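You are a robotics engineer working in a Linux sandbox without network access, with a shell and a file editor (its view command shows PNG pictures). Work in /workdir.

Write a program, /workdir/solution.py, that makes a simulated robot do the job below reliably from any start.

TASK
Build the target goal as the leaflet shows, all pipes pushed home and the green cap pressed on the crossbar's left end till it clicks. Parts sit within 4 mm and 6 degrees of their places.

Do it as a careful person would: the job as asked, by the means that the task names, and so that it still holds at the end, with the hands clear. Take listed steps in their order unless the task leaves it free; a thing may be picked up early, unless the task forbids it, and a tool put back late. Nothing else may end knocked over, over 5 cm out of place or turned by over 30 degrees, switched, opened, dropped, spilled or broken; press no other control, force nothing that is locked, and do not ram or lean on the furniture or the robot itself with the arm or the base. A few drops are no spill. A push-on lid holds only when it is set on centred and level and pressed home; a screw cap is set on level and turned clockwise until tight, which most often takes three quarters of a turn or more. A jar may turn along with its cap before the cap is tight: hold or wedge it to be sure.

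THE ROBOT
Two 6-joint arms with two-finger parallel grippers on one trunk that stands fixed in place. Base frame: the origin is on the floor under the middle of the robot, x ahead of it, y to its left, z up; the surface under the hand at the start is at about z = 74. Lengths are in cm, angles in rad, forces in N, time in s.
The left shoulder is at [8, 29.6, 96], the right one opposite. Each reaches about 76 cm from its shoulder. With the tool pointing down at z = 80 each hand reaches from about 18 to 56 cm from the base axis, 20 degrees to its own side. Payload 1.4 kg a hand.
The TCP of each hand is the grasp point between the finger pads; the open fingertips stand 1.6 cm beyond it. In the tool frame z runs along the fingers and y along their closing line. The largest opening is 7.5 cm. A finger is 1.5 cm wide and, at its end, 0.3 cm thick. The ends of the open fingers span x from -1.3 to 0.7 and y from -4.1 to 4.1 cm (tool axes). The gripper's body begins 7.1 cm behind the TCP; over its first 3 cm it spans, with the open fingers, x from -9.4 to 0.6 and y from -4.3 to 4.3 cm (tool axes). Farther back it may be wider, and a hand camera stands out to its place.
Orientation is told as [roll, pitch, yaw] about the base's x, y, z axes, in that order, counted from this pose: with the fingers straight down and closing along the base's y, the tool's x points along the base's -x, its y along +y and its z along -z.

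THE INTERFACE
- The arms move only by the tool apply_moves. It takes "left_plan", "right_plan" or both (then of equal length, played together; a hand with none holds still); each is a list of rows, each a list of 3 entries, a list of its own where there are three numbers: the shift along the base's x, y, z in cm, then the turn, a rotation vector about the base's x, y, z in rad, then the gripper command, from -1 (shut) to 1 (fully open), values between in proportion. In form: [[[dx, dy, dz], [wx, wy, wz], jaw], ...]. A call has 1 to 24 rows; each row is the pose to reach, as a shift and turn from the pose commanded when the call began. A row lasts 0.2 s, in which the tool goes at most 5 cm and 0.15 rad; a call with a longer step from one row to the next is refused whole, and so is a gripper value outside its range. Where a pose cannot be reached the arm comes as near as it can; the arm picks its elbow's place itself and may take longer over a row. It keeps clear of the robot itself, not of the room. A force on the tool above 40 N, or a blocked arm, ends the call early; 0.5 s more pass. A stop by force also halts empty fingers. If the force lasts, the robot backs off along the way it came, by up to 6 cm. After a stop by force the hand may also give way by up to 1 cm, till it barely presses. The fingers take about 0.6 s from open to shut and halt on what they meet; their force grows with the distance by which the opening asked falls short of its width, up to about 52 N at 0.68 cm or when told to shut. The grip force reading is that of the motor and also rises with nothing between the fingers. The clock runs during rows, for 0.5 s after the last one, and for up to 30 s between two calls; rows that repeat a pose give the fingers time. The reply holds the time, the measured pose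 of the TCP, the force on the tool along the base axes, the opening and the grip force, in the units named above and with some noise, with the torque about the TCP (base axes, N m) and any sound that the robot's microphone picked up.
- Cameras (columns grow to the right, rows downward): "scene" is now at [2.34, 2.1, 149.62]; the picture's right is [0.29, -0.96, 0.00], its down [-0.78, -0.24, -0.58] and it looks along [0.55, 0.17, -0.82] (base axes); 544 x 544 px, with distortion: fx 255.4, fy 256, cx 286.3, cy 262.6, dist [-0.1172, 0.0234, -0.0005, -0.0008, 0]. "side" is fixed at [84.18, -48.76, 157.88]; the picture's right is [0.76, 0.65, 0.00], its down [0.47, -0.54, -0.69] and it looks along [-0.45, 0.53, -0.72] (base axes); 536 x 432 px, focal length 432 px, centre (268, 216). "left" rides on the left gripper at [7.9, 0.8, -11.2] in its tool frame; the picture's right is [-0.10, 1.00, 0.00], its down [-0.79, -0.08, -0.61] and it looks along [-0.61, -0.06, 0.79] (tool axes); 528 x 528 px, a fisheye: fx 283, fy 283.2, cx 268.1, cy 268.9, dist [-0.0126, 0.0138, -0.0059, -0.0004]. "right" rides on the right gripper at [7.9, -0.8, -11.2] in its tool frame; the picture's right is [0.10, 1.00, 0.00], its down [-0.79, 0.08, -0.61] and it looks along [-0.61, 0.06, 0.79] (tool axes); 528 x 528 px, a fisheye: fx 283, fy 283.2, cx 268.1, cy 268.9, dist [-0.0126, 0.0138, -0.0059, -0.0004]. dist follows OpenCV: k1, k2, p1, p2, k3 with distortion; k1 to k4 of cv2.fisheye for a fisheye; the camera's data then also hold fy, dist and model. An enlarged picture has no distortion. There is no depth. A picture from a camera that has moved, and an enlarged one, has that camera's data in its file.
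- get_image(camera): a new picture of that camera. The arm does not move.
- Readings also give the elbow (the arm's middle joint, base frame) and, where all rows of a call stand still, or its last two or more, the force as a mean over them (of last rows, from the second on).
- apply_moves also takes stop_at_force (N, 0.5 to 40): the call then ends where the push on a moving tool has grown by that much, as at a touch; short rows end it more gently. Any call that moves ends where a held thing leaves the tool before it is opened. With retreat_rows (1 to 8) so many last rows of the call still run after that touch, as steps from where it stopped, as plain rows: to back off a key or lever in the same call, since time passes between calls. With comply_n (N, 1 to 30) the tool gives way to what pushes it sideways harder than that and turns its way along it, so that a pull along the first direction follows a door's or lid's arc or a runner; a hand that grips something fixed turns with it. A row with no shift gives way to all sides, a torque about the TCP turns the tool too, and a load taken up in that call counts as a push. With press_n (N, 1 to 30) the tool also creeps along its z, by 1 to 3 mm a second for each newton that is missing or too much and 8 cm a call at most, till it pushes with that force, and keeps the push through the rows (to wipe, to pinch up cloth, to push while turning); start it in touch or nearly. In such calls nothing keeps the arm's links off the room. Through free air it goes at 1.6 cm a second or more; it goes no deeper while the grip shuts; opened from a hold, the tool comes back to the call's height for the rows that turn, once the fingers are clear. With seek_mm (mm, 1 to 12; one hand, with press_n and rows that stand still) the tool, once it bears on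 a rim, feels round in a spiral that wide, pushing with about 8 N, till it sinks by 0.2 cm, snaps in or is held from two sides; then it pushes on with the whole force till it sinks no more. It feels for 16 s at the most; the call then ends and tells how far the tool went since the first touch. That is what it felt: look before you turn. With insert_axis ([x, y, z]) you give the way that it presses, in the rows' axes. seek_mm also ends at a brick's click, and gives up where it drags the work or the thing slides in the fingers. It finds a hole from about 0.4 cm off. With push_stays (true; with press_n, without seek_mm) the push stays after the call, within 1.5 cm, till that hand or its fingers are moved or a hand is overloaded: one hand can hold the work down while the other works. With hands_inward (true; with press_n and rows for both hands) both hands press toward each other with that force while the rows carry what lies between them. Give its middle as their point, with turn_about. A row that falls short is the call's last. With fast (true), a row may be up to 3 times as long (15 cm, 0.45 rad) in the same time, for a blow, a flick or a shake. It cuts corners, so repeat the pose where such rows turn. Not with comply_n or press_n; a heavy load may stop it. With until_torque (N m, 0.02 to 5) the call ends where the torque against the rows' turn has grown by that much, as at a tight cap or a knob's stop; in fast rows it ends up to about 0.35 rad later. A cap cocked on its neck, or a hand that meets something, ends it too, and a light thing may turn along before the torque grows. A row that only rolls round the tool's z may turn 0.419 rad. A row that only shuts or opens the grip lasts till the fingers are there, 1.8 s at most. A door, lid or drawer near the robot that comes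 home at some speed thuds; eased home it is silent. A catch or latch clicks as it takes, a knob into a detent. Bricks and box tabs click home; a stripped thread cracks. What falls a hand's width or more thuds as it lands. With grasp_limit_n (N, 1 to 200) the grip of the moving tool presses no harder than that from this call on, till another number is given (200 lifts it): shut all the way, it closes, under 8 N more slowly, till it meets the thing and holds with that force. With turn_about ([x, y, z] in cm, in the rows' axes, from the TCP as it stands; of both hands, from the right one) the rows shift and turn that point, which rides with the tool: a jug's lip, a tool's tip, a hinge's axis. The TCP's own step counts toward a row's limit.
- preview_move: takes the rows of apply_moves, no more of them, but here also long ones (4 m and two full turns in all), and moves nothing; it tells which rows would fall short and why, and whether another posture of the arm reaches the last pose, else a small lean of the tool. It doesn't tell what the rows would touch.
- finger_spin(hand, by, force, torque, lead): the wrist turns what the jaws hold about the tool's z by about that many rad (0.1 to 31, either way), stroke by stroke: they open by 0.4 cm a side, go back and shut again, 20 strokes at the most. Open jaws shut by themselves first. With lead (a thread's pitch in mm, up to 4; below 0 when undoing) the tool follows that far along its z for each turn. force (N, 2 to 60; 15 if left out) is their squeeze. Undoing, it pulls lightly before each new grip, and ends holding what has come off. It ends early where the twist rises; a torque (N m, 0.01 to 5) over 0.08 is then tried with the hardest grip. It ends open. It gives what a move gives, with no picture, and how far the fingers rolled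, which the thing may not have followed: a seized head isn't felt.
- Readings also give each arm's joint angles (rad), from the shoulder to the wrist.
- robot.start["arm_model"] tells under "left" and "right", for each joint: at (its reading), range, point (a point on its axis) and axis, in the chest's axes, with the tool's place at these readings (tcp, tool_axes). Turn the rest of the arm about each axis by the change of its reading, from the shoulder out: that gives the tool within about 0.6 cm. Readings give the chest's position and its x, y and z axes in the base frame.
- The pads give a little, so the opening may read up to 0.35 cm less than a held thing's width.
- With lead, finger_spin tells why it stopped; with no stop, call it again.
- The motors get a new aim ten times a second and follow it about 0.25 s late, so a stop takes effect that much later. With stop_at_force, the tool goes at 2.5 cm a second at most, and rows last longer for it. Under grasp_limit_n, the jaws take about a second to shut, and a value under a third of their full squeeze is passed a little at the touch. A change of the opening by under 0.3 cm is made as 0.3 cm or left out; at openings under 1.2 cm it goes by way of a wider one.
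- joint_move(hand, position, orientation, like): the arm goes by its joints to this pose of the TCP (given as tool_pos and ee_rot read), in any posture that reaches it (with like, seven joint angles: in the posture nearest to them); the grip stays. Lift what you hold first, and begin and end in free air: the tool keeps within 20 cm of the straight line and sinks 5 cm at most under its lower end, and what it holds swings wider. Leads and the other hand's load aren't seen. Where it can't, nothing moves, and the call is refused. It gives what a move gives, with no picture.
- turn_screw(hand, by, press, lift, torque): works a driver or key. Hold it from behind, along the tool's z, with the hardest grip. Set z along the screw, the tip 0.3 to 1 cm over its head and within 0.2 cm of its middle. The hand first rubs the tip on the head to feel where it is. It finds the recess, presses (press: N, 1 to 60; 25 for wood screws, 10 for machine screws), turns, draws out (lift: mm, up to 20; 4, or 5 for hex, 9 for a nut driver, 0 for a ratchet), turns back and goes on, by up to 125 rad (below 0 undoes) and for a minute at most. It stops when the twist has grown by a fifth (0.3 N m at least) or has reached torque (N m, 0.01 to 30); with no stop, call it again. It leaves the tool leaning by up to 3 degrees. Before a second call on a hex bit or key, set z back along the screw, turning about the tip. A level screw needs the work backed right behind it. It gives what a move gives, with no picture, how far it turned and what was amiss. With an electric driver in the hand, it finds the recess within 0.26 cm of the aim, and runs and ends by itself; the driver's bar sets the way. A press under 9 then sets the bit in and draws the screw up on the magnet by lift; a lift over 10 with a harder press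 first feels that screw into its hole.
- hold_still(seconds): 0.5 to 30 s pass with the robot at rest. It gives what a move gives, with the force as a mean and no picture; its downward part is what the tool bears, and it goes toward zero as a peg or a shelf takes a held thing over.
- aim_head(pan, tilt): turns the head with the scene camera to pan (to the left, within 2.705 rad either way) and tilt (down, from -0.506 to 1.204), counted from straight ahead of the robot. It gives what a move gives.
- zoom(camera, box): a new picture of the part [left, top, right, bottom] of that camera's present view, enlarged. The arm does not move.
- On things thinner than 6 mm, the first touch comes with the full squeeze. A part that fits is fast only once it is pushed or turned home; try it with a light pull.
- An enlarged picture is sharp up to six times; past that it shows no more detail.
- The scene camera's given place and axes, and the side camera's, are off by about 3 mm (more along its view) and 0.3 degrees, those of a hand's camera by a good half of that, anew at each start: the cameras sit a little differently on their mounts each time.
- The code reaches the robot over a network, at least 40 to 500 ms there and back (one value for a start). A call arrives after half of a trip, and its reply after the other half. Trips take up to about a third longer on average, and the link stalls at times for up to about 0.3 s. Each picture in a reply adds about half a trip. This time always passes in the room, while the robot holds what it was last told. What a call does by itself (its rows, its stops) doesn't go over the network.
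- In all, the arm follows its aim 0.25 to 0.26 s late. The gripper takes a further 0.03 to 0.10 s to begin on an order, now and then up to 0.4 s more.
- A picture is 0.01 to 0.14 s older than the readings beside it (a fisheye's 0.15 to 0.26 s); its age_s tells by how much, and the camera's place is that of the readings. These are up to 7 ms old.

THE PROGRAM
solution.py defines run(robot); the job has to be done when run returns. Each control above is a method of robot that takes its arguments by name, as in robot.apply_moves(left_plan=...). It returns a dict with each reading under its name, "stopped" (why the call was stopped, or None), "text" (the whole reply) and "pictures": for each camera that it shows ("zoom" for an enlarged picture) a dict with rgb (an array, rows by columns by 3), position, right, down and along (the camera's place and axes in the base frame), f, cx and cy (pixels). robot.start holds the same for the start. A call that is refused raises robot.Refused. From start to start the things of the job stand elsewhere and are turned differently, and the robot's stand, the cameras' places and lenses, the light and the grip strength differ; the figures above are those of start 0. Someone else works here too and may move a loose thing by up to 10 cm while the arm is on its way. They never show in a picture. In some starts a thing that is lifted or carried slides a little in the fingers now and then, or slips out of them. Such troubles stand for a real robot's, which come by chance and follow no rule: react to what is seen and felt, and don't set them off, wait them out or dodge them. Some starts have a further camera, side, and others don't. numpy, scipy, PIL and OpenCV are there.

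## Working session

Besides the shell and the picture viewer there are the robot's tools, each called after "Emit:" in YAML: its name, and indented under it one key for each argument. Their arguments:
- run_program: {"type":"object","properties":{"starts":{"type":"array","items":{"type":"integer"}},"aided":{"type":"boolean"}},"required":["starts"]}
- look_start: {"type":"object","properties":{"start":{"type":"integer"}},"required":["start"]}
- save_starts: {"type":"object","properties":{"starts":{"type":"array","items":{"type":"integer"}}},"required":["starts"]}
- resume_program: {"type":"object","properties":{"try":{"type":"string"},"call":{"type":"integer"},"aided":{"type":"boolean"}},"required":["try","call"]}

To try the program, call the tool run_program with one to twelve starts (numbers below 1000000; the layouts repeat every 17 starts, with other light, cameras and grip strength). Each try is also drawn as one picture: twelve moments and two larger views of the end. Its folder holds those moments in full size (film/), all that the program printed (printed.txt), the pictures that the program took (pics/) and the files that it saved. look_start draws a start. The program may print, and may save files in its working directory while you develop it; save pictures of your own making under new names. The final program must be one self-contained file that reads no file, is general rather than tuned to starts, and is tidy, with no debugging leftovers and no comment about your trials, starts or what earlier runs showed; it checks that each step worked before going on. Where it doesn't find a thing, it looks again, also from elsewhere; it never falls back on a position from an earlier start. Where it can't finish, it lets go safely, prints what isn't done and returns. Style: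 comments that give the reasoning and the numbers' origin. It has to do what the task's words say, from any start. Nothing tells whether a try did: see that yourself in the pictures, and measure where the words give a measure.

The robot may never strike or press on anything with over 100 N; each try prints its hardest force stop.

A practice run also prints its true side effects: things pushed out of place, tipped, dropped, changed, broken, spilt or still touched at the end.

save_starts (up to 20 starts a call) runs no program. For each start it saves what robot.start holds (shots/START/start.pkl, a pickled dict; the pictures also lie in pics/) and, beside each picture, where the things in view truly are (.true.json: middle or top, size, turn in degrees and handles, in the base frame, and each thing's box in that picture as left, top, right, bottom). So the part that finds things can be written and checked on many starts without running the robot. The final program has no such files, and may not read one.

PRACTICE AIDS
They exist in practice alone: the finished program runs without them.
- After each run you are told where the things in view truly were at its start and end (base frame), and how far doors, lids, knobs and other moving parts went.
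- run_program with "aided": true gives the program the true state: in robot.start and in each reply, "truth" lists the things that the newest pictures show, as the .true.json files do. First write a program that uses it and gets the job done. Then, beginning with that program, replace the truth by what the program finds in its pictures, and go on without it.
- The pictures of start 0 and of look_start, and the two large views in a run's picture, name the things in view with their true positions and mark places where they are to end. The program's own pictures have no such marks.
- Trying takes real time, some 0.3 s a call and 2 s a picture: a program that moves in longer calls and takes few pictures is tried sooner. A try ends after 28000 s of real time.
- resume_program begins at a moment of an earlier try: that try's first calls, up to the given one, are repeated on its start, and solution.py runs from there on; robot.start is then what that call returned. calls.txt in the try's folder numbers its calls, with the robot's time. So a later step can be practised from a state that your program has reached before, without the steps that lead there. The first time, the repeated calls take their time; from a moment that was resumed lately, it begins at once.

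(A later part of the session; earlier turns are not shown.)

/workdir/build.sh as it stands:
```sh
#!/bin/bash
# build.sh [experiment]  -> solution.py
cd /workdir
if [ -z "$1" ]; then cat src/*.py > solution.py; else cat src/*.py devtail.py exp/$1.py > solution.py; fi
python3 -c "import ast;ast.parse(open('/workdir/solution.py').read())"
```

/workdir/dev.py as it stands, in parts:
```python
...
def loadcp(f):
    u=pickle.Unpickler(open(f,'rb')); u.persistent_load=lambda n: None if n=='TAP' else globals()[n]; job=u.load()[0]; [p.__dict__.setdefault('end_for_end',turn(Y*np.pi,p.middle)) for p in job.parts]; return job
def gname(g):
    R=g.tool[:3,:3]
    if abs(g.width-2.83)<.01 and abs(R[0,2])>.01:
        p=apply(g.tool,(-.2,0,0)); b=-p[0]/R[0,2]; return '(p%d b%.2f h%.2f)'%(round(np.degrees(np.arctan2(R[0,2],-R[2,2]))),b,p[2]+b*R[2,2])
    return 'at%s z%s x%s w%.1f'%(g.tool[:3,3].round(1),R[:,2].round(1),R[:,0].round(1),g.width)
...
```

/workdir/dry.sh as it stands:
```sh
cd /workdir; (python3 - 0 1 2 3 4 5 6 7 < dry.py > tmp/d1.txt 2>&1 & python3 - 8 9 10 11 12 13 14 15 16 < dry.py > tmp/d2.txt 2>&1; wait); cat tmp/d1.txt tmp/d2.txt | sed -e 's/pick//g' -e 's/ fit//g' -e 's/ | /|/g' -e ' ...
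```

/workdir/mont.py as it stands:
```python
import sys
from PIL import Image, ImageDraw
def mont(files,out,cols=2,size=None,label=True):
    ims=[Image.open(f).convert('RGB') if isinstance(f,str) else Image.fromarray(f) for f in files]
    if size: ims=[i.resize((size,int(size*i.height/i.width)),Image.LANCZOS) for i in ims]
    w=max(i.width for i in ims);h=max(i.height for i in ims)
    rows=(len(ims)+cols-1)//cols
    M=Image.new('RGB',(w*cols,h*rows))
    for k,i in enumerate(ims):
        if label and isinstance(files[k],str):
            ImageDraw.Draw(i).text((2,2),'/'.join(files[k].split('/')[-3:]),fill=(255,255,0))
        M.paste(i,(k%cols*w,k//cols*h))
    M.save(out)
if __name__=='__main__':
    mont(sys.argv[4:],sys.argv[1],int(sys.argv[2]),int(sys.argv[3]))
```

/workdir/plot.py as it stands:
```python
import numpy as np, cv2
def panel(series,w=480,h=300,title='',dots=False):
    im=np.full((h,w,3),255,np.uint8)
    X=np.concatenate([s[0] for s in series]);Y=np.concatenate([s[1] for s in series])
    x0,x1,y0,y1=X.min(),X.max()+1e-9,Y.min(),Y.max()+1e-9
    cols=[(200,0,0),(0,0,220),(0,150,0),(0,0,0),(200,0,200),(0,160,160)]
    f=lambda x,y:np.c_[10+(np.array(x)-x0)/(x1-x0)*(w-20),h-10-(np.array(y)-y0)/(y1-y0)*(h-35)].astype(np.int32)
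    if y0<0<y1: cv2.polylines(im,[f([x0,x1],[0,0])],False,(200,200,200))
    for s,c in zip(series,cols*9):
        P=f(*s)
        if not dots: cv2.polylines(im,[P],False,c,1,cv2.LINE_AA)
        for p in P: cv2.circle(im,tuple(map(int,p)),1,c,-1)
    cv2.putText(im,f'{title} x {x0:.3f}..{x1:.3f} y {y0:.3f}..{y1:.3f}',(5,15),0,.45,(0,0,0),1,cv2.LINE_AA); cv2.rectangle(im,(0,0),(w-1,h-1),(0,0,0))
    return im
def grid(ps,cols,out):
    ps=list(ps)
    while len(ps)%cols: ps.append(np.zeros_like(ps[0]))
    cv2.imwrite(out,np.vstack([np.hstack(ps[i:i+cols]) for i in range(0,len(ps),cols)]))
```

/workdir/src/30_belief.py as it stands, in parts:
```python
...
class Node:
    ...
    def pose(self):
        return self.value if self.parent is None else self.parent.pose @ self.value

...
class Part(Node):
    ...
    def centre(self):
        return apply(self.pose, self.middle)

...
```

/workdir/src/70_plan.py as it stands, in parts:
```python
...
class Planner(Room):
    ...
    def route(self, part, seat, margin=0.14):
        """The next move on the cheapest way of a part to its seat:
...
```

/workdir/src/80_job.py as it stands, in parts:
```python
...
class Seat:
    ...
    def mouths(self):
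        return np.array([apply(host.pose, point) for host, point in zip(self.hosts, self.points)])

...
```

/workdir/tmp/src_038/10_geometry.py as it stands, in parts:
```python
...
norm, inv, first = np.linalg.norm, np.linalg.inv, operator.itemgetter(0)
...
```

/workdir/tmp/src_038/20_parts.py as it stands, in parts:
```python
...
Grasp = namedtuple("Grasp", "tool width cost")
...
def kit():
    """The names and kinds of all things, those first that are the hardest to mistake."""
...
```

```bash
cd /workdir; ./build.sh f1; time (V=1 timeout 570 bash dry.sh > tmp/dry_new.txt 2>&1); cat tmp/d1.txt tmp/d2.txt | grep -o -e '^[0-9]* ' -e '[0-9]*[a-z]:[^|]*\(pass\|put\|TIGHT\|!!!!\)[^|]*' | cut -c1-170
```

```text
0 
1s:pickLat[-0.1  0.   9.1] z[-0.9  0.  -0.5] x[-0.5  0.   0.9] w2.1 passat[-0.1  0.   8.7] z[ 0.7  0.  -0.7] x[-0.7  0.  -0.7] w2.1 fit 18/86 23N 
2n:pickRat[  0.1 -12.7   6.2] z[-0.1  0.2 -1. ] x[ 0.5 -0.8 -0.3] w2.9 passat[  0.2 -12.8   4.1] z[-0.5  0.5 -0.7] x[ 0.5 -0.5 -0.7] w2.9 fit 18/87 
14c:pickLat[-0.1  0.  23.2] z[-0.9  0.  -0.5] x[-0.5  0.   0.9] w2.1 pass(p75 b0.70 h32.55) fit [s35 a34] 18/78 [s37 a19] 18/73 
15g:pickR(p30 b0.75 h1.25) put pickL(p37 b0.75 h1.50) fit NO74/56 GAP[4.0, 4.0, 4.0] lee0.21/0.22 zl[ 0.2 -0.8 -0.6] zr[ 0.3  0.9 -0.4]
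1 
1s:pickLat[-0.1  0.   6.7] z[-0.9  0.  -0.5] x[-0.5  0.   0.9] w2.1 passat[-0.2  0.  11.2] z[ 0.5  0.  -0.9] x[-0.9  0.  -0.5] w2.1 fit 19/73 19/76 
15g:pickR(p30 b0.75 h1.25) put pickL(p37 b0.75 h1.50) fit NO66/47 GAP[4.0, 4.0, 4.0] lee0.29/0.27 zl[ 0.5 -0.7 -0.4] zr[ 0.1  0.7 -0.7]
2 
8l:pickLat[-0.1  0.   8.3] z[ 1.   0.  -0.3] x[-0.3  0.  -1. ] w2.1 passat[-0.2  0.  15.2] z[ 0.5  0.  -0.9] x[-0.9  0.  -0.5] w2.1 fit 19/87 
14c:pickL(3s)at[-0.1  0.  14.2] z[-0.9  0.  -0.5] x[-0.5  0.   0.9] w2.1 pass(p90 b0.70 h32.55) fit [s48 a20] 19/86 [s45 a20] 18/73 
15g:pickR(p37 b0.75 h1.50) pass(p-90 b0.75 h1.25) fit NO64/69 GAP[4.0, 4.0, 4.0] lee0.92/0.18 zl[ 0.3 -0.  -1. ] zr[ 0.3  0.8 -0.5]
3 
1s:pickLat[-0.1  0.   6.7] z[-0.9  0.  -0.5] x[-0.5  0.   0.9] w2.1 passat[-0.2  0.  11.2] z[ 0.3  0.  -1. ] x[-1.   0.  -0.3] w2.1 fit 19/85 
15g:pickR(p-15 b0.75 h1.25) put pickL(p30 b0.75 h1.25) fit NO69/60 GAP[4.0, 4.0, 4.0] lee0.11/0.17 zl[-0.  -0.9 -0.4] zr[ 0.3  0.8 -0.5]
4 
9l:pickLat[-0.   0.   8.3] z[ 1.  0. -0.] x[-0.  0. -1.] w2.1 passat[-0.2  0.  11.8] z[ 0.3  0.  -1. ] x[-1.   0.  -0.3] w2.1 fit 18/78 
15g:pickR(p-15 b0.75 h1.25) put pickL(p30 b0.75 h1.25) fit NO65/56 GAP[4.0, 4.0, 4.0] lee0.30/0.14 zl[ 0.4 -0.9 -0.3] zr[ 0.3  0.8 -0.4]
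5 
8l:pickLat[-0.1  0.   8.3] z[ 1.   0.  -0.3] x[-0.3  0.  -1. ] w2.1 passat[-0.2  0.  11.8] z[ 0.3  0.  -1. ] x[-1.   0.  -0.3] w2.1 fit 19/85 
9l:pickLat[-0.1  0.   8.3] z[ 1.   0.  -0.3] x[-0.3  0.  -1. ] w2.1 passat[-0.2  0.  15.2] z[ 0.3  0.  -1. ] x[-1.   0.  -0.3] w2.1 fit 18/77 25/66 
13t:pickRat[-0.2  0.   3.8] z[-0.3  0.  -1. ] x[-1.   0.   0.3] w4.4 put pickRat[-0.  -0.2  3.8] z[ 0.   0.5 -0.9] x[-0.  -0.9 -0.5] w2.9 fit 19/84 
15g:pickR(p37 b0.75 h1.50) pass(p-90 b0.75 h1.25) fit NO61/60 GAP[4.0, 4.0, 4.0] lee0.56/0.22 zl[ 0.9  0.1 -0.5] zr[ 0.3  0.7 -0.6]
6 
1s:pickLat[-0.1  0.   6.7] z[-0.9  0.  -0.5] x[-0.5  0.   0.9] w2.1 passat[-0.2  0.  11.2] z[ 0.5  0.  -0.9] x[-0.9  0.  -0.5] w2.1 fit 18/76 25/81 
2n:pickRat[  0.1 -12.7   6.2] z[-0.1  0.2 -1. ] x[ 0.5 -0.8 -0.3] w2.9 passat[  0.2 -12.8   4.1] z[-0.5  0.5 -0.7] x[ 0.5 -0.5 -0.7] w2.9 fit 19/85 
12t:pickRat[-0.2  0.   3.8] z[ 0.  0. -1.] x[-1.  0.  0.] w4.4 put pickLat[-0.1  0.   3.7] z[ 0.5  0.  -0.9] x[-0.9  0.  -0.5] w4.4 fit 18/75 
15g:pickR(p30 b0.75 h1.25) put pickL(p37 b0.75 h1.50) fit NO67/53 GAP[4.0, 4.0, 4.0] lee0.27/0.17 zl[ 0.5 -0.8 -0.3] zr[ 0.2  0.9 -0.5]
7 
0s:pickLat[-0.1  0.   6.7] z[-0.9  0.  -0.5] x[-0.5  0.   0.9] w2.1 passat[-0.1  0.  11.1] z[ 1.   0.  -0.3] x[-0.3  0.  -1. ] w2.1 fit 19/85 18N 
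1s:pickLat[-0.1  0.   9.1] z[-0.9  0.  -0.5] x[-0.5  0.   0.9] w2.1 passat[-0.1  0.   8.7] z[ 0.7  0.  -0.7] x[-0.7  0.  -0.7] w2.1 fit 33/54 27N 
3b:pickR(4s)(p30 b0.75 h1.25) put(3s) pickL(4s)(p46 b0.97 h1.50) fit 18/86 22N 
11p:pickLat[-0.2  0.   7.4] z[ 0.5  0.  -0.9] x[-0.9  0.  -0.5] w4.0 put pickRat[-0.1  0.   7.4] z[ 0.7  0.  -0.7] x[-0.7  0.  -0.7] w4.0 fit 19/83 
12t:pickRat[-0.2  0.   3.7] z[ 0.3  0.  -1. ] x[-1.   0.  -0.3] w4.4 put pickLat[-0.1  0.   3.7] z[ 0.7  0.  -0.7] x[-0.7  0.  -0.7] w4.4 fit 18/73 26N 
15g:pickR(p53 b1.20 h1.50) pass(p-90 b0.75 h1.25) fit NO74/57 27N GAP[4.0, 4.0, 0.0] lee0.88/0.24 zl[ 0.5 -0.  -0.9] zr[ 0.3  0.7 -0.6]
8 
1s:pickLat[-0.1  0.   6.7] z[-0.9  0.  -0.5] x[-0.5  0.   0.9] w2.1 passat[-0.2  0.  11.2] z[ 0.5  0.  -0.9] x[-0.9  0.  -0.5] w2.1 fit 18/75 25/79 
15g:pickR(p37 b0.75 h1.50) put pickL(p30 b0.75 h1.25) fit NO67/61 GAP[4.0, 4.0, 4.0] lee0.16/0.15 zl[-0.1 -0.9 -0.5] zr[ 0.2  0.9 -0.5]
9 
0s:pickLat[-0.1  0.   6.7] z[-0.9  0.  -0.5] x[-0.5  0.   0.9] w2.1 passat[-0.1  0.  11.1] z[ 1.   0.  -0.3] x[-0.3  0.  -1. ] w2.1 fit 18/74 22N 
1s:pickLat[-0.1  0.   9.1] z[-0.9  0.  -0.5] x[-0.5  0.   0.9] w2.1 passat[-0.2  0.   8.8] z[ 0.5  0.  -0.9] x[-0.9  0.  -0.5] w2.1 fit 18/82 24/84 
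3b:pickR(p15 b0.75 h1.25) put pickL(p37 b0.75 h1.50) fit 19/84 26N 
12t:pickRat[-0.2  0.   3.7] z[ 0.3  0.  -1. ] x[-1.   0.  -0.3] w4.4 put pickLat[-0.1  0.   3.7] z[ 0.5  0.  -0.9] x[-0.9  0.  -0.5] w4.4 fit 18/73 
15g:pickR(p30 b0.75 h1.25) put pickL(p37 b0.75 h1.50) fit NO72/57 GAP[4.0, 4.0, 4.0] lee0.31/0.23 zl[ 0.6 -0.8 -0.2] zr[ 0.3  0.7 -0.6]
10 
1s:pickLat[-0.1  0.   6.7] z[-0.9  0.  -0.5] x[-0.5  0.   0.9] w2.1 passat[-0.2  0.  11.2] z[ 0.3  0.  -1. ] x[-1.   0.  -0.3] w2.1 fit 19/84 
14c:pickLat[-0.1  0.  14.2] z[-0.9  0.  -0.5] x[-0.5  0.   0.9] w2.1 pass(p90 b0.70 h32.55) fit [s41 a23] 19/83 [s40 a23] 19/80 
15g:pickR(p30 b0.75 h1.25) put pickL(p37 b0.75 h1.50) fit NO67/52 GAP[4.0, 4.0, 4.0] lee0.21/0.16 zl[ 0.1 -0.8 -0.6] zr[ 0.2  0.9 -0.5]
11 
1s:pickLat[-0.1  0.   6.7] z[-0.9  0.  -0.5] x[-0.5  0.   0.9] w2.1 passat[-0.2  0.  11.2] z[ 0.5  0.  -0.9] x[-0.9  0.  -0.5] w2.1 fit 18/75 
2n:pickRat[  0.1 -12.7   6.2] z[-0.1  0.2 -1. ] x[ 0.5 -0.8 -0.3] w2.9 passat[  0.2 -12.7   6.2] z[-0.4  0.4 -0.9] x[ 0.6 -0.6 -0.5] w2.9 fit 19/83 
8l:pickLat[-0.   0.   8.3] z[ 1.  0. -0.] x[-0.  0. -1.] w2.1 passat[-0.2  0.  11.8] z[ 0.5  0.  -0.9] x[-0.9  0.  -0.5] w2.1 fit 19/82 
9l:pickLat[-0.   0.   8.3] z[ 1.  0. -0.] x[-0.  0. -1.] w2.1 passat[-0.2  0.  15.2] z[ 0.3  0.  -1. ] x[-1.   0.  -0.3] w2.1 fit 19/73 18/78 
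15g:pickR(p-15 b0.75 h1.25) put pickL(p30 b0.75 h1.25) fit NO66/61 GAP[4.0, 4.0, 4.0] lee0.16/0.15 zl[-0.1 -0.9 -0.5] zr[ 0.2  0.9 -0.5]
12 
1s:pickLat[-0.1  0.   6.7] z[-0.9  0.  -0.5] x[-0.5  0.   0.9] w2.1 passat[-0.1  0.  11.1] z[ 0.7  0.  -0.7] x[-0.7  0.  -0.7] w2.1 fit 18/88 19/85 
2n:pickRat[  0.1 -12.7   6.2] z[-0.1  0.2 -1. ] x[ 0.5 -0.8 -0.3] w2.9 passat[  0.3 -12.8   4. ] z[-0.6  0.6 -0.5] x[ 0.4 -0.4 -0.9] w2.9 fit 19/81 
14c:pickL(4s)(p-90 b0.70 h32.55) passat[-0.1  0.  26.1] z[-0.7  0.  -0.7] x[-0.7  0.   0.7] w2.1 fit [s38 a0] 19/89 [s33 a15] 19/75 
15g:pickR(p37 b0.75 h1.50) pass(p-90 b0.75 h1.25) fit NO77/80 GAP[4.0, 4.0, 4.0] lee0.40/0.43 zl[ 0.3 -0.1 -1. ] zr[ 0.4  0.9 -0.2]
13 
1s:pickLat[-0.1  0.   6.7] z[-0.9  0.  -0.5] x[-0.5  0.   0.9] w2.1 passat[-0.2  0.  11.2] z[ 0.5  0.  -0.9] x[-0.9  0.  -0.5] w2.1 fit 19/78 
8l:pickLat[-0.   0.   8.3] z[ 1.  0. -0.] x[-0.  0. -1.] w2.1 passat[-0.2  0.  11.8] z[ 0.5  0.  -0.9] x[-0.9  0.  -0.5] w2.1 fit 19/89 
15g:pickR(p-15 b0.75 h1.25) put pickL(p37 b0.75 h1.50) fit NO66/56 GAP[4.0, 4.0, 4.0] lee0.21/0.30 zl[-0.  -0.8 -0.6] zr[ 0.3  0.6 -0.7]
14 
1s:pickLat[-0.1  0.   6.7] z[-0.9  0.  -0.5] x[-0.5  0.   0.9] w2.1 passat[-0.2  0.  11.2] z[ 0.5  0.  -0.9] x[-0.9  0.  -0.5] w2.1 fit 18/80 19/75 
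14c:pickL(5s)at[-0.1  0.  14.2] z[-0.9  0.  -0.5] x[-0.5  0.   0.9] w2.1 pass(p-90 b0.70 h32.55) fit [s44 a5] 19/89 [s40 a20] 19/70 
15g:pickR(p37 b0.75 h1.50) put pickL(p30 b0.75 h1.25) fit NO70/65 GAP[4.0, 4.0, 4.0] lee0.06/0.34 zl[ 0.2 -0.9 -0.4] zr[ 0.4  0.8 -0.4]
15 
13t:pickRat[-0.2  0.   3.8] z[-0.3  0.  -1. ] x[-1.   0.   0.3] w4.4 put pickRat[-0.  -0.2  3.8] z[ 0.   0.3 -1. ] x[-0.  -1.  -0.3] w2.9 fit 18/87 
14c:pickLat[-0.1  0.  14.2] z[-0.9  0.  -0.5] x[-0.5  0.   0.9] w2.1 pass(p90 b0.70 h32.55) fit [s43 a17] 18/89 [s40 a17] 18/76 
15g:pickR(p-15 b0.75 h1.25) put pickL(p30 b0.75 h1.25) fit NO67/62 GAP[4.0, 4.0, 4.0] lee0.16/0.17 zl[-0.1 -0.9 -0.5] zr[ 0.2  0.8 -0.5]
real	9m30.006s
user	0m0.007s
sys	0m0.000s
```

```bash
cd /workdir; cat tmp/ho1.py; cat lg.sh; ls runs | tail -40; for r in runs/036_* runs/038_* runs/039_*; do echo $r $(grep -c . $r/printed.txt) $(grep -i "route.*cap" $r/printed.txt | cut -c1-90 | tr '\n' ';'); done | cut -c1-700
```

```text
from dev import *
def dense(held,hw,tool,w):
    rel=inv(held)@tool; pts=fingers_skin(w+FINGER_ROOM,.15); shut=fingers_skin(w,.15)
    return np.array([min(distance_to(fingers_shape(hw),apply(backed(rel,by),pts)).min() for by in np.linspace(0,4.5,16)),
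     distance_to(fingers_shape(hw),apply(rel,shut)).min(),
     min(distance_to(fingers_shape(w),apply(backed(inv(rel),by),fingers_skin(hw+FINGER_ROOM,.15))).min() for by in np.linspace(0,4.5,16))])
if __name__=='__main__':
    job=loadcp(rundir('039_start143')+'/cp_0230.pkl'); cap=[p for p in job.parts if p.name=='black cap'][0]
    G=[g for g in job.useful_grasps(cap)]; G=[g for g in G if 'b0.9' in gname(g) and 'h1.00' in gname(g) or 'h1.25' in gname(g) or 'p49' in gname(g)]
    print(' '*20,*['%9s'%gname(g)[1:11].replace(' b0','') for g in G])
    for a in G:
        row=[]
        for b in G:
            o=[]
            for T in cap.kind.twins[[4,5,6,7,8,16,17,18,19,20]]:
                rel=inv(a.tool)@T@b.tool
                if distance_to(job.left.palm,apply(rel,job.left.palm_skin)).min()<.3: continue
                o.append(dense(a.tool,a.width,T@b.tool,b.width))
            o=max(o,key=lambda d:min(d*(1,2,1)),default=None); row.append('%4.1f/%4.1f'%(min(o[0],o[2]),o[1]) if o is not None and o.min()>0 else '    -    ')
        print('%20s'%gname(a),*row,flush=True)
#!/bin/bash
# lg.sh run [from-call] [to-call] [pattern]
awk -v a=${2:-0} -v b=${3:-99999} '{n=substr($2,2)+0; if($2!~/^#/)n=last; last=n; if(n>=a&&n<=b)print}' /workdir/runs/$1*/log.txt | grep -E "${4:-STEP|route|OFFSET|press|END|REPLY|grip|SETB|Error}" | sed -e 's/gates.*//' -e 's/  */ /g' -e 's/^ *[0-9]* #/#/' | cut -c1-${W:-150}
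026_start84
027_start78
028_start78
029_start78
030_start78
031_start78
032_start78
033_start78
034_start78
035_start78
036_start103
036_start104
036_start105
036_start107
036_start108
036_start111
036_start114
036_start117
037_start117
038_start119
038_start123
038_start126
038_start127
038_start129
038_start130
038_start132
038_start133
038_start135
039_start136
039_start137
039_start138
039_start139
039_start140
039_start141
039_start142
039_start143
039_start144
039_start145
039_start146
039_start147
runs/036_start103 1
runs/036_start104 1
runs/036_start105 1
runs/036_start107 1
runs/036_start108 1
runs/036_start111 1
runs/036_start114 1
runs/036_start117 1
runs/038_start119 2
runs/038_start123 2
runs/038_start126 2
runs/038_start127 2
runs/038_start129 2
runs/038_start130 3
runs/038_start132 2
runs/038_start133 2
runs/038_start135 2
runs/039_start136 2
runs/039_start137 2
runs/039_start138 2
runs/039_start139 2
runs/039_start140 2
runs/039_start141 2
runs/039_start142 2
runs/039_start143 4
runs/039_start144 2
runs/039_start145 2
runs/039_start146 2
runs/039_start147 4
```

```bash
cd /workdir; cat devtail.py; cat exp/f1.py; cat dev.py
```

```text
# ---------------------------------------------------------------- development only
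import pickle,sys,os,time,types,io,glob,traceback,shutil
from PIL import Image
np.set_printoptions(precision=2,suppress=True,linewidth=200)
_G=globals()
class _P(pickle.Pickler):
    def persistent_id(s,o):
        if isinstance(o,type) and _G.get(o.__name__) is o: return o.__name__
        if isinstance(o,Tap): return 'TAP'
def _load(f,tap):
    u=pickle.Unpickler(open(f,'rb')); u.persistent_load=lambda n: tap if n=='TAP' else _G[n]; return u.load()
_LOG=[None];_T0=time.time()
def log(*a):
    if _LOG[0] is None: _LOG[0]=open('log.txt','w')
    print('%4d'%(time.time()-_T0),'#%d'%Tap.n,*a,file=_LOG[0],flush=True)
class Tap:
    n=0
    def __init__(s,r): s.r=r; s.start=r.start; s.Refused=r.Refused; s.calls=[]; s.truth={}
    def __getattr__(s,name):
        def f(**k):
            t=time.time()
            try: r=getattr(s.r,name)(**k)
            except s.Refused as e: log('  REPLY REFUSED',str(e)[:200]); raise
            Tap.n+=1
            d=dict(r); d['pictures']={a:{x:y for x,y in v.items() if x!='rgb'} for a,v in r.get('pictures',{}).items()}
            s.calls.append((Tap.n,name,k,d,time.time()-t)); s.last=r
            odd=[l for l in r['text'].split('\n')[1:] if not l.startswith(('left_','right_','chest','head','left joints','right joints','stops so far'))]
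            if name not in('zoom','get_image') and (odd or r['stopped']): log('  REPLY',odd,r['stopped'])
            return r
        return f
def checkpoint(job,tag):
    _P(open('cp_%04d.pkl'%Tap.n,'wb')).dump((job,Tap.n,tag)); log('CHECKPOINT',tag)
def overlay(view,sets,k=1):
    im=np.ascontiguousarray(np.clip(view.rgb,0,255).astype(np.uint8))
    for e in sets:
        if not len(e): continue
        off,w=e.match(2.5)
        for p,o,ww in zip(e.uv,off,w):
            cv2.circle(im,tuple(np.round(p*8).astype(int).tolist()),6,(0,255,0) if ww>0 and abs(o)<1.2 else (255,0,255),-1,cv2.LINE_AA,3)
    return im
def wrap(cls,name,before=None,after=None):
    if not hasattr(cls,name): return
    f=getattr(cls,name)
    def g(s,*a,**k):
        c=before(s,*a,**k) if before else None
        t=time.time(); r=f(s,*a,**k)
        if after: after(s,r,c,time.time()-t,*a,**k)
        return r
    setattr(cls,name,g)
def _refit(s,r,c,dt,views,parts,*a,**k):
    if QUIET[0] or not r: return
    cams=[[n for n,c in s.cameras.items() if c is v.camera][0] for v in views]
    log('  view',*['%s%d'%(c[0],v.f[0]) for c,v in zip(cams,views)],'n%d'%(NS[0]-c),' '.join('%s:%d/%d'%(p.name.replace(' ','')[:6],v[0]*100,v[1]*100) for p,v in r.items()))
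    for view in views:
        b=s.blockers(view.camera)
        if len(parts)==1 or view.f[0]<300 or cams[0]=='scene': Image.fromarray(overlay(view,[Edges(view,p,[x[1:] for x in b if x[0] is not p]) for p in s.known if view.shows(view.pixels(apply(p.pose,p.skin))).any()])).save('ov_%04d.jpg'%view.n,quality=88)
NS=[0]
wrap(Room,'study',before=lambda *a:NS.__setitem__(0,NS[0]+1))
wrap(Room,'refit',before=lambda *a:NS[0],after=_refit)
wrap(Room,'snap',after=lambda s,r,*a,**k:setattr(r,'n',Tap.n))
QUIET=[0]
def _sb(s,part,*a): QUIET[0]=1; SC.clear()
def _sa(s,r,c,dt,part,*a): QUIET[0]=0; log('search',part.name,part.known,part.centre,'z',part.pose[:3,2],np.array(SC),'%.0fs'%dt)
SC=[]
wrap(Room,'search',_sb,_sa); wrap(Room,'suppose',after=lambda s,r,*a:SC.append(r))
wrap(Part,'lose',before=lambda s:log('LOST',s.name,s.centre))
def _sbinit(s,*a): log('SETBACK',*a); SB.append(Tap.n); Exception.__init__(s,*a)
Setback.__init__=_sbinit
def gname(g):
    R=g.tool[:3,:3]; return 'at%s z%s x%s w%.1f'%(g.tool[:3,3].round(1),R[:,2].round(1),R[:,0].round(1),g.width)
def _route(s,r,c,dt,part,*a):
    log('route',part.name,part.centre,r[0],r[1].name if r[0]=='pick' else '',gname(r[2]) if r[0] in('pick','pass') else '','%.1fs'%dt)
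wrap(Planner,'route',after=_route)
MOVES=[]
def _follow(s,r,c,dt,arm,post,*a,**k):
    post=np.atleast_2d(post); e=arm.q-post[-1]; MOVES.append((arm.name,c,post,arm.q,arm.motors,arm.weight(arm.q),Tap.n))
    log('  move',arm.name,len(post),arm.hand.pose[:3,3],'err',arm.hand.pose[:3,3]-arm.tool_at(post[-1])[:3,3],'dq',((post[-1]-c[0])*1e3).round().astype(int),'e',(e*1e3).round().astype(int),'F',arm.force.round(0))
wrap(Rig,'follow',before=lambda s,arm,*a,**k:(arm.q,arm.motors,arm.slack),after=_follow)
wrap(Rig,'grip',after=lambda s,r,c,dt,arm,*a,**k:log('  grip',arm.name,a,arm.opening,s.robot.last[arm.name+'_grip_force']))
def from_truth(job,truth):
    names={'goal frame':'frame','post pad':'pad','tee fitting':'tee','slip cap':'black cap','net panel':'net'}
    for t in truth:
        n=names.get(t['name'],t['name']);c=np.array(t['centre']);R=rot(Z*(t['yaw']+90)*DEG)
        T=pose(c,R@rot(-Y*90*DEG))@shift(-Z*t['size'][2]/2) if t['tilt']>45 else pose((c[0],c[1],t['foot_top_z'][0]),R)
        p=[p for p in job.parts if p.name==n and not p.known][0]
        p.place(T);p.loosen((.1,.1,.03),(.001,.001,.5*DEG),shift(c));p.known=True
    job.note_stands()
def side(job,point,half=14):
    c=job.robot.start['pictures'].get('side')
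    if c is None: return
    l=apply(inv(camera_pose(c)),point); u,v=Lens(c).project(l[None])[0]; h=int(half*c['f']/l[2]); u=int(np.clip(u,h,536-h));v=int(np.clip(v,h,432-h))
    Image.fromarray(job.robot.zoom(camera='side',box=[u-h,v-h,u+h,v+h])['pictures']['zoom']['rgb']).save('ov_%04d.jpg'%Tap.n)
def finish(job):
    try: job.persist(job.stand_back)
    except Exception: log(traceback.format_exc())
    m=job.missing(); truth_report(job); log('DONE',m); print('missing',m,'setbacks',SB)
SB=[]
def run(robot):
    tap=Tap(robot)
    try:
        shutil.copy('/workdir/solution.py','solution_used.py')
        if robot.start.get('clock',1)>0:
            job,Tap.n,tag=_load(open('/workdir/resume.txt').read().strip(),tap)
            tap.start=pickle.load(open(os.path.dirname(open('/workdir/resume.txt').read().strip())+'/start.pkl','rb'))
        else: job,tag=None,None
        pickle.dump(tap.start,open('start.pkl','wb'))
        experiment(tap,job,tag)
    except Exception: log(traceback.format_exc()); print(traceback.format_exc()[-150:])
    finally: pickle.dump((tap.calls,MOVES),open('calls.pkl','wb'))
def _doubt(self, frame, other=None):
    G = adjoint(inv(frame)) @ (self.motion() - (0 if other is None else other.motion()))
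    return np.sqrt(np.maximum(np.diag(G @ self.belief.P @ G.T), 0))
Node.doubt=_doubt
def _watch(s,r,c,dt,part,seat,*a,**k):
    o=seat.offset(part); log('OFFSET',o[0],o[1]/DEG,'gates',seat.depth,'doubt',part.doubt(part.pose,seat.hosts[0])*sigmas(1,1/DEG))
wrap(Worker,'watch',after=_watch)
def _press(s,r,c,dt,part,seat,force,*a,**k):
    o=seat.offset(part); log('  press',force,'F',part.holder.force.round(1),o[0],o[1]/DEG,part.holder.opening)
wrap(Worker,'press',after=_press)
def truth_report(job):
    """believed against true places, frame axes"""
    t=job.robot.last.get('truth')
    if not t: return
    names={'goal frame':'frame','post pad':'pad','tee fitting':'tee','slip cap':'black cap','net panel':'net'}
    fr=[x for x in t if x['name']=='goal frame']
    if not fr: return
    c=np.array(fr[0]['centre']); F=pose((c[0],c[1],74),rot(Z*(fr[0]['yaw']+90)*DEG))
    log('TRUE frame',c,fr[0]['yaw'],fr[0]['tilt'],'believed',job.frame.pose[:3,3])
    for p in job.parts[2:]:
        if p.fitted:
            xs=[x for x in t if names.get(x['name'],x['name'])==p.name]
            if xs:
                x=min(xs,key=lambda x:norm(np.array(x['centre'])-p.centre))
                log('TRUE',p.name,apply(inv(F),x['centre']),'yaw %.1f tilt %.1f'%(x['yaw']-fr[0]['yaw'],x['tilt']),np.array(x['foot_top_z'])-74,'believed',apply(inv(job.frame.pose),p.centre),rotvec((inv(job.frame.pose)@p.pose)[:3,:3])/DEG)
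wrap(Worker,'inspect',after=lambda s,r,c,dt,part,seat,*a:log('END',seat.offset(part)[0],seat.offset(part)[1]/DEG))
def true_leans(job):
    t=job.robot.last.get('truth') or []
    fr=[x for x in t if x['name']=='goal frame']
    if not fr: return None
    c=np.array(fr[0]['centre']); F=pose((c[0],c[1],74),rot(Z*(fr[0]['yaw']+90)*DEG)); out=np.full((4,3),np.nan)
    for x in t:
        if x['name'] in('tee fitting','slip cap'):
            p=apply(inv(F),x['centre']); out[2*(p[0]>0)+(p[1]<0)]=p-np.r_[np.sign(p[:2])*(6,12.5),15.2 if p[0]>0 else 20.2]
    return out,c,fr[0]['yaw'],fr[0]['tilt']
TL=[None]
wrap(Room,'snap',after=lambda s,r,c,dt,name,*a,**k:name=='scene' and TL.__setitem__(0,true_leans(s)))
def _gauge(s,r,c,dt,*a):
    R=s.frame.pose[:3,:3]; t=TL[0]
    log('GAUGE','H' if any(x.part for x in s.arms) else '-',np.ravel([(R.T@_lean(s,p))[:2] for p in s.fitted('tee')+s.fitted('black cap')]),*(('T',t[0][:2,:2].ravel(),t[0][:2,2],*t[1:]) if t else ()))
_lean=Worker.lean
wrap(Worker,'gauge',after=_gauge)
_add=Worker.add; DONE=[0]
def add(job,name,seat):
    if not job.setbacks: log('STEP',DONE[0],name)
    _add(job,name,seat); DONE[0]+=1; checkpoint(job,DONE[0])
Worker.add=add
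def experiment(robot,job,tag):
    if job is None:
        job=Worker(robot); job.persist(job.prepare); tag=0
        checkpoint(job,0)
    for p,(n,k) in zip(job.parts,kit()): p.kind=k
    DONE[0]=tag; job.trouble=None
    Worker.steps=lambda s:itertools.islice(_steps(s),tag,None)
    print(job.assemble() and job.persist(job.straighten))
    finish(job)
_steps=Worker.steps
import os
os.environ.setdefault('OPENBLAS_NUM_THREADS','1')
import glob,json,pickle,sys,time
from PIL import Image
for _f in sorted(glob.glob('/workdir/src/*.py')): exec(compile(open(_f).read(),_f,'exec'))
from mont import mont
from plot import panel,grid
np.set_printoptions(precision=3,suppress=True,linewidth=200)
def loadpic(f):
    f=f.replace('.png','').replace('.json','')
    d=json.load(open(f+'.json')); d['rgb']=np.array(Image.open(f+'.png').convert('RGB')); return d
def overlay(view,sets,k=2,extra=()):
    im=cv2.resize(np.clip(view.rgb,0,255).astype(np.uint8),None,fx=k,fy=k,interpolation=cv2.INTER_CUBIC)
    for e in sets:
        if not len(e): continue
        off,w=e.match(2.5)
        for p,o,ww in zip(e.uv,off,w):
            cv2.circle(im,tuple(np.round(((p+.5)*k-.5)*8).astype(int).tolist()),8,(0,255,0) if ww>0 and abs(o)<1.2 else (255,0,255),-1,cv2.LINE_AA,3)
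    for T,solids in extra:
        eye=apply(inv(T),view.camera.pose[:3,3])
        for s in solids:
            for pts,*_ in s.edges(eye,.15):
                for p in view.pixels(apply(T,pts)):
                    if np.abs(p).max()<2000: cv2.circle(im,tuple(np.round((p+.5)*k-.5).astype(int).tolist()),0,(0,255,255),-1)
    return im

def loadcp(f):
    u=pickle.Unpickler(open(f,'rb')); u.persistent_load=lambda n: None if n=='TAP' else globals()[n]; job=u.load()[0]; [p.__dict__.setdefault('end_for_end',turn(Y*np.pi,p.middle)) for p in job.parts]; return job
def gname(g):
    R=g.tool[:3,:3]
    if abs(g.width-2.83)<.01 and abs(R[0,2])>.01:
        p=apply(g.tool,(-.2,0,0)); b=-p[0]/R[0,2]; return '(p%d b%.2f h%.2f)'%(round(np.degrees(np.arctan2(R[0,2],-R[2,2]))),b,p[2]+b*R[2,2])
    return 'at%s z%s x%s w%.1f'%(g.tool[:3,3].round(1),R[:,2].round(1),R[:,0].round(1),g.width)
from replay import picmap
def rundir(r): return glob.glob('runs/'+r+'*')[0]
```

```bash
cd /workdir; for r in runs/036_* runs/038_* runs/039_*; do n=${r##*start}; echo $n L$((n%17)) $(grep -E "route.*cap|SETBACK.*cap" $r/log.txt | sed -e 's/.*SETBACK.*/!/' -e 's/.*route \(.\).*cap \[[^]]*\]/\1/' -e 's/at\[[^]]*\] z\[\([^]]*\)\].*/(\1)/' -e 's/ [0-9.]*s$//' -e 's/  */ /g' | tr '\n' ';'); done | cut -c1-330; tail -2 tmp/d2.txt | cut -c1-50
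```

```text
103 L1 b pick right ( 0.7 0. -0.7);b fit ;b pick right (-0.3 0. -1. );b fit ;g pick right ( 0.5 0. -0.9);g put ;g pick left ( 0.6 0. -0.8);g fit ;
104 L2 b pick right ( 0.6 0. -0.8);b fit ;b pick right ( 0.5 0. -0.9);b fit ;g pick right ( 0.7 0. -0.7);g pass (-1. 0. -0.);g fit ;
105 L3 b pick right ( 0.6 0. -0.8);b fit ;b pick right ( 0.3 0. -1. );b fit ;g pick right (-0.3 0. -1. );g put ;g pick left ( 0.5 0. -0.9);g fit ;
107 L5 b pick right ( 0.5 0. -0.9);b fit ;b pick right ( 0.3 0. -1. );b fit ;g pick right ( 0.7 0. -0.7);g pass (-1. 0. -0.);g fit ;
108 L6 b pick right ( 0.6 0. -0.8);b fit ;b pick right (-0.3 0. -1. );b fit ;g pick right ( 0.5 0. -0.9);g put ;g pick left ( 0.8 0. -0.6);g fit ;g pass (-0.3 0. -1. );!;g fit ;
111 L9 b pick right ( 0.3 0. -1. );b put ;b pick left ( 0.6 0. -0.8);b fit ;b pick right ( 0.5 0. -0.9);b fit ;g pick right ( 0.5 0. -0.9);g put ;g pick left ( 0.6 0. -0.8);g fit ;
114 L12 b pick left ( 0.6 0. -0.8);b fit ;b pick right ( 0.5 0. -0.9);!;!;!;b pick right (-0.5 0. -0.9);b pick right (-0.5 0. -0.9);b fit ;!;g pick right ( 0.6 0. -0.8);g pass (-1. 0. -0.);g fit ;!;g fit ;
117 L15 b pick right ( 0.6 0. -0.8);b fit ;b pick right ( 0.3 0. -1. );b fit ;g pick right (-0.3 0. -1. );g put ;g pick left ( 0.5 0. -0.9);g pick left ( 0.6 0. -0.8);g fit ;
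119 L0 b pick left ( 0.6 0. -0.8);b fit ;b pick right ( 0.7 0. -0.7);b fit ;g pick right ( 0.5 0. -0.9);g put ;g pick left ( 0.6 0. -0.8);g fit ;!;
123 L4 b pick right ( 0.5 0. -0.9);b fit ;b pick right ( 0.3 0. -1. );b fit ;g pick right (-0.3 0. -1. );g put ;g pick left ( 0.5 0. -0.9);g fit ;
126 L7 b pick right ( 0.5 0. -0.9);b pass (0.5 0. 0.9);b pass ( 1. 0. -0.3);!;b pass ( 0.9 0. -0.5);b fit ;b pick right ( 0.3 0. -1. );b put ;b pick right ( 0.6 0. -0.8);b fit ;g pick right ( 0.8 0. -0.6);g pass (-1. 0. -0.);g fit ;
127 L8 b pick right ( 0.6 0. -0.8);b fit ;b pick right ( 0.5 0. -0.9);b fit ;g pick right ( 0.6 0. -0.8);g put ;g pick left ( 0.5 0. -0.9);g fit ;
129 L10 b pick right ( 0.6 0. -0.8);b fit ;b pick right ( 0.5 0. -0.9);b fit ;g pick right ( 0.5 0. -0.9);g put ;g pick left ( 0.6 0. -0.8);g fit ;
130 L11 b pick right ( 0.6 0. -0.8);b fit ;b pick right ( 0.3 0. -1. );b fit ;
132 L13 b pick right ( 0.5 0. -0.9);b fit ;b pick right ( 0. 0. -1.);b fit ;g pick right (-0.3 0. -1. );g put ;g pick left ( 0.5 0. -0.9);g fit ;
133 L14 b pick left ( 0.6 0. -0.8);b fit ;b pick right (-0.3 0. -1. );b fit ;g pick right ( 0.6 0. -0.8);g pass (-1. 0. -0.);g fit ;
135 L16 b pick right ( 0.3 0. -1. );!;b pick right ( 0. 0. -1.);b put ;b pick left ( 0.6 0. -0.8);b fit ;b pick right ( 0. 0. -1.);b put ;b pick right ( 0.6 0. -0.8);b fit ;g pick right ( 0.5 0. -0.9);g put ;g pick left ( 0.6 0. -0.8);g fit ;
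136 L0 b pick left ( 0.6 0. -0.8);b fit ;b pick right ( 0.7 0. -0.7);b fit ;g pick right ( 0.5 0. -0.9);g put ;g pick left ( 0.6 0. -0.8);g fit ;!;!;
137 L1 b pick right ( 0.7 0. -0.7);b fit ;b pick right (-0.3 0. -1. );b fit ;g pick right ( 0.5 0. -0.9);g put ;g pick left ( 0.6 0. -0.8);g fit ;
138 L2 b pick right ( 0.6 0. -0.8);b fit ;b pick right (-0.3 0. -1. );b fit ;g pick right ( 0.7 0. -0.7);g pass (-1. 0. -0.);g fit ;
139 L3 b pick right ( 0.6 0. -0.8);b fit ;b pick right ( 0.3 0. -1. );b fit ;g pick right (-0.3 0. -1. );g put ;g pick left ( 0.5 0. -0.9);g fit ;
140 L4 b pick right ( 0.5 0. -0.9);b fit ;b pick right ( 0.3 0. -1. );b fit ;g pick right (-0.3 0. -1. );g put ;g pick left ( 0.5 0. -0.9);g fit ;
141 L5 b pick right ( 0.5 0. -0.9);b fit ;b pick right ( 0.3 0. -1. );b fit ;g pick right ( 0.7 0. -0.7);g pass (-1. 0. -0.);g fit ;
142 L6 b pick right ( 0.6 0. -0.8);b fit ;b pick right (-0.3 0. -1. );b fit ;g pick right ( 0.5 0. -0.9);g put ;g pick left ( 0.6 0. -0.8);g fit ;
143 L7 b pick right ( 0.5 0. -0.9);b pass (0.5 0. 0.9);b pass ( 1. 0. -0.3);!;b pass ( 0.9 0. -0.5);!;b pass ( 1. 0. -0.3);!;b pass ( 0.9 0. -0.5);!;b pass ( 1. 0. -0.3);b pick right ( 0.3 0. -1. );b pass (0.5 0. 0.9);b pass ( 1. 0. -0.3);!;b pass ( 0.9 0. -0.5);b fit ;b pick right ( 0.8 0. -0.6);!;b pick left (-1. 0. -0.);!;!;b
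144 L8 b pick right ( 0.6 0. -0.8);b fit ;b pick right ( 0.5 0. -0.9);b fit ;g pick right ( 0.6 0. -0.8);g put ;g pick left ( 0.5 0. -0.9);g fit ;
145 L9 b pick right ( 0.3 0. -1. );b put ;b pick left ( 0.6 0. -0.8);b fit ;!;b pick right ( 0.5 0. -0.9);b fit ;g pick right ( 0.5 0. -0.9);g put ;g pick left ( 0.6 0. -0.8);g fit ;
146 L10 b pick right ( 0.6 0. -0.8);b fit ;b pick right ( 0.5 0. -0.9);b fit ;g pick right ( 0.5 0. -0.9);g put ;g pick left ( 0.6 0. -0.8);g fit ;
147 L11 b pick right ( 0.6 0. -0.8);b fit ;b pick right ( 0.3 0. -1. );b fit ;g pick right (-0.3 0. -1. );g put ;g pick left (-1. 0. -0.);!;g pick right (-0.9 0. -0.5);g pass ( 0.7 0. -0.7);!;g pass (0. 0. 1.);!;g pass ( 0.7 0. -0.7);!;g pass (-0.5 0. 0.9);!;g pass (-0.5 0. 0.9);!;g pass (-0.9 0. 0.5);!;!;!;!;!;!;!;!;!;
14 0s:pickLat[-0.1  0.   6.7] z[-0.9  0.  -0.5] x[
15 0s:pickLat[-0.1  0.   6.7] z[-0.9  0.  -0.5] x[
```

```bash
cd /workdir; cat > tmp/r1.py <<'E'
from dev import *
for f in sys.argv[1:]:
    job=loadcp(f); seat=job.seat
    for p,(n,k) in zip(job.parts,kit()): p.kind=k
    caps=[p for p in job.parts if 'cap' in p.name and not p.fitted and p.known and (('green' in p.name)==(seat.hosts[0].name=='crossbar'))]
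    if not caps: print(f,'none'); continue
    cap=min(caps,key=lambda p:(not p.holder,norm(p.centre-seat.mouths[0])))
    t=time.time()
    try: r=job.route(cap,seat); s=r[0]+' '+(r[1].name if r[0]=='pick' else '')+(gname(r[2]) if r[0] in('pick','pass') else str(r[1][:3,2:].T.round(1).ravel()) if r[0]=='put' else '')
    except Setback as e: s=str(e)
    print(f,cap.name,cap.centre.round(1),cap.pose[:3,2].round(2),cap.holder and (cap.holder.name,gname(Grasp(inv(cap.value),2.83,0))),s,'%.1fs'%(time.time()-t),flush=True)
E
python3 - tmp/st_039_start147_{892,895,909,927,970}.pkl < tmp/r1.py & python3 - tmp/st_039_start143_{268,270,282,324,412}.pkl < tmp/r1.py; wait; W=200 ./lg.sh 039_start147 830 900 "route|SETB|LOST|search|grip"
```

```text
tmp/st_039_start143_268.pkl black cap [32.8 -9.7 87.2] [ 0.69 -0.68 -0.24] ('left', '(p171 b0.72 h0.85)') pass (p60 b0.75 h1.25) 1.6s
tmp/st_039_start143_270.pkl black cap [32.4 -8.  85.2] [ 0.7  -0.63 -0.34] ('left', '(p171 b0.33 h0.60)') pass (p60 b0.75 h1.25) 1.5s
tmp/st_039_start143_282.pkl black cap [32.9 -8.4 85.8] [ 0.71 -0.63 -0.31] ('left', 'at[-0.   0.1  0.2] z[ 0.  -0.5  0.9] x[ 0.  -0.9 -0.5] w2.8') pass (p60 b0.75 h1.25) 1.5s
tmp/st_039_start147_892.pkl green cap [27.6  0.9 94.1] [ 0.26 -0.19  0.95] ('right', '(p24 b0.88 h1.38)') pass (p-150 b0.90 h1.00) 4.8s
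tmp/st_039_start143_324.pkl black cap [32.4 -9.3 86.6] [ 0.69 -0.67 -0.29] ('left', '(p173 b0.88 h1.10)') pass (p60 b0.75 h1.25) 1.4s
tmp/st_039_start143_412.pkl black cap [32.3 -9.4 86.8] [ 0.67 -0.69 -0.27] ('right', '(p59 b1.16 h1.04)') fit  0.8s
tmp/st_039_start147_895.pkl green cap [26.8 -0.6 92.3] [ 0.32 -0.12  0.94] ('right', '(p24 b0.88 h1.50)') pass (p-150 b0.90 h1.00) 4.6s
tmp/st_039_start147_909.pkl green cap [ 26.8  -6.  101.8] [ 0.23 -0.94 -0.27] ('right', '(p24 b0.89 h1.27)') no way to bring the green cap to its place 2.6s
tmp/st_039_start147_927.pkl green cap [28.3 -2.2 97.1] [-0.9   0.01  0.43] ('right', '(p24 b0.72 h1.49)') pass (p-150 b0.90 h1.00) 4.9s
tmp/st_039_start147_970.pkl green cap [28.5 -0.5 92.5] [-0.67 -0.74 -0.04] ('right', '(p-35 b-1.21 h2.78)') pass (p-150 b0.90 h1.00) 5.1s
#836 grip right (4.57,) 4.57 0.0
#841 route green cap [ 52.61 -28.7 75.34] pick right at[0. 0. 2.] z[-0.3 0. -1. ] x[-1. 0. 0.3] w2.8 4.3s
#853 grip right (0, 200) 2.77 50.9
#855 route green cap [ 52.93 -28.76 79.84] put 4.3s
#858 SETBACK stopped in row 8 (right hand): the held thing left the tool; the commanded pose is now the measured one
#860 grip right (0, 200) 0.0 39.2
#860 LOST green cap [29.63 -2.36 83.7 ]
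#861 grip right (1.8,) 1.8 0.0
#868 search green cap True [32.66 1.94 75.66] z [ 0.85 0.53 -0. ] [0.65 0.88 0.88 0.79 0.79 0.65 0.33 0. 0. 0. 0. 0. 0. 0. 0. 0.88] 2s
#868 route green cap [32.66 1.94 75.66] pick left at[0.8 0. 1.5] z[-1. 0. -0.] x[-0. 0. 1.] w2.8 5.8s
#872 SETBACK the green cap is the other way round
#873 route green cap [32.95 1.94 75.26] pick right at[0.5 0. 1.8] z[-0.9 0. -0.5] x[-0.5 0. 0.9] w2.8 4.3s
#883 grip right (0, 200) 2.74 51.3
#885 route green cap [32.93 1.83 79.69] pass at[-1. 0. 2.3] z[ 0.7 0. -0.7] x[-0.7 0. -0.7] w2.8 1.6s
#895 SETBACK something keeps the fingers from the green cap
#896 grip right (0, 200) 2.74 50.6
#897 route green cap [26.71 -0.71 92.17] pass at[0.2 0. 0.1] z[0. 0. 1.] x[ 1. 0. -0.] w2.8 3.1s
```

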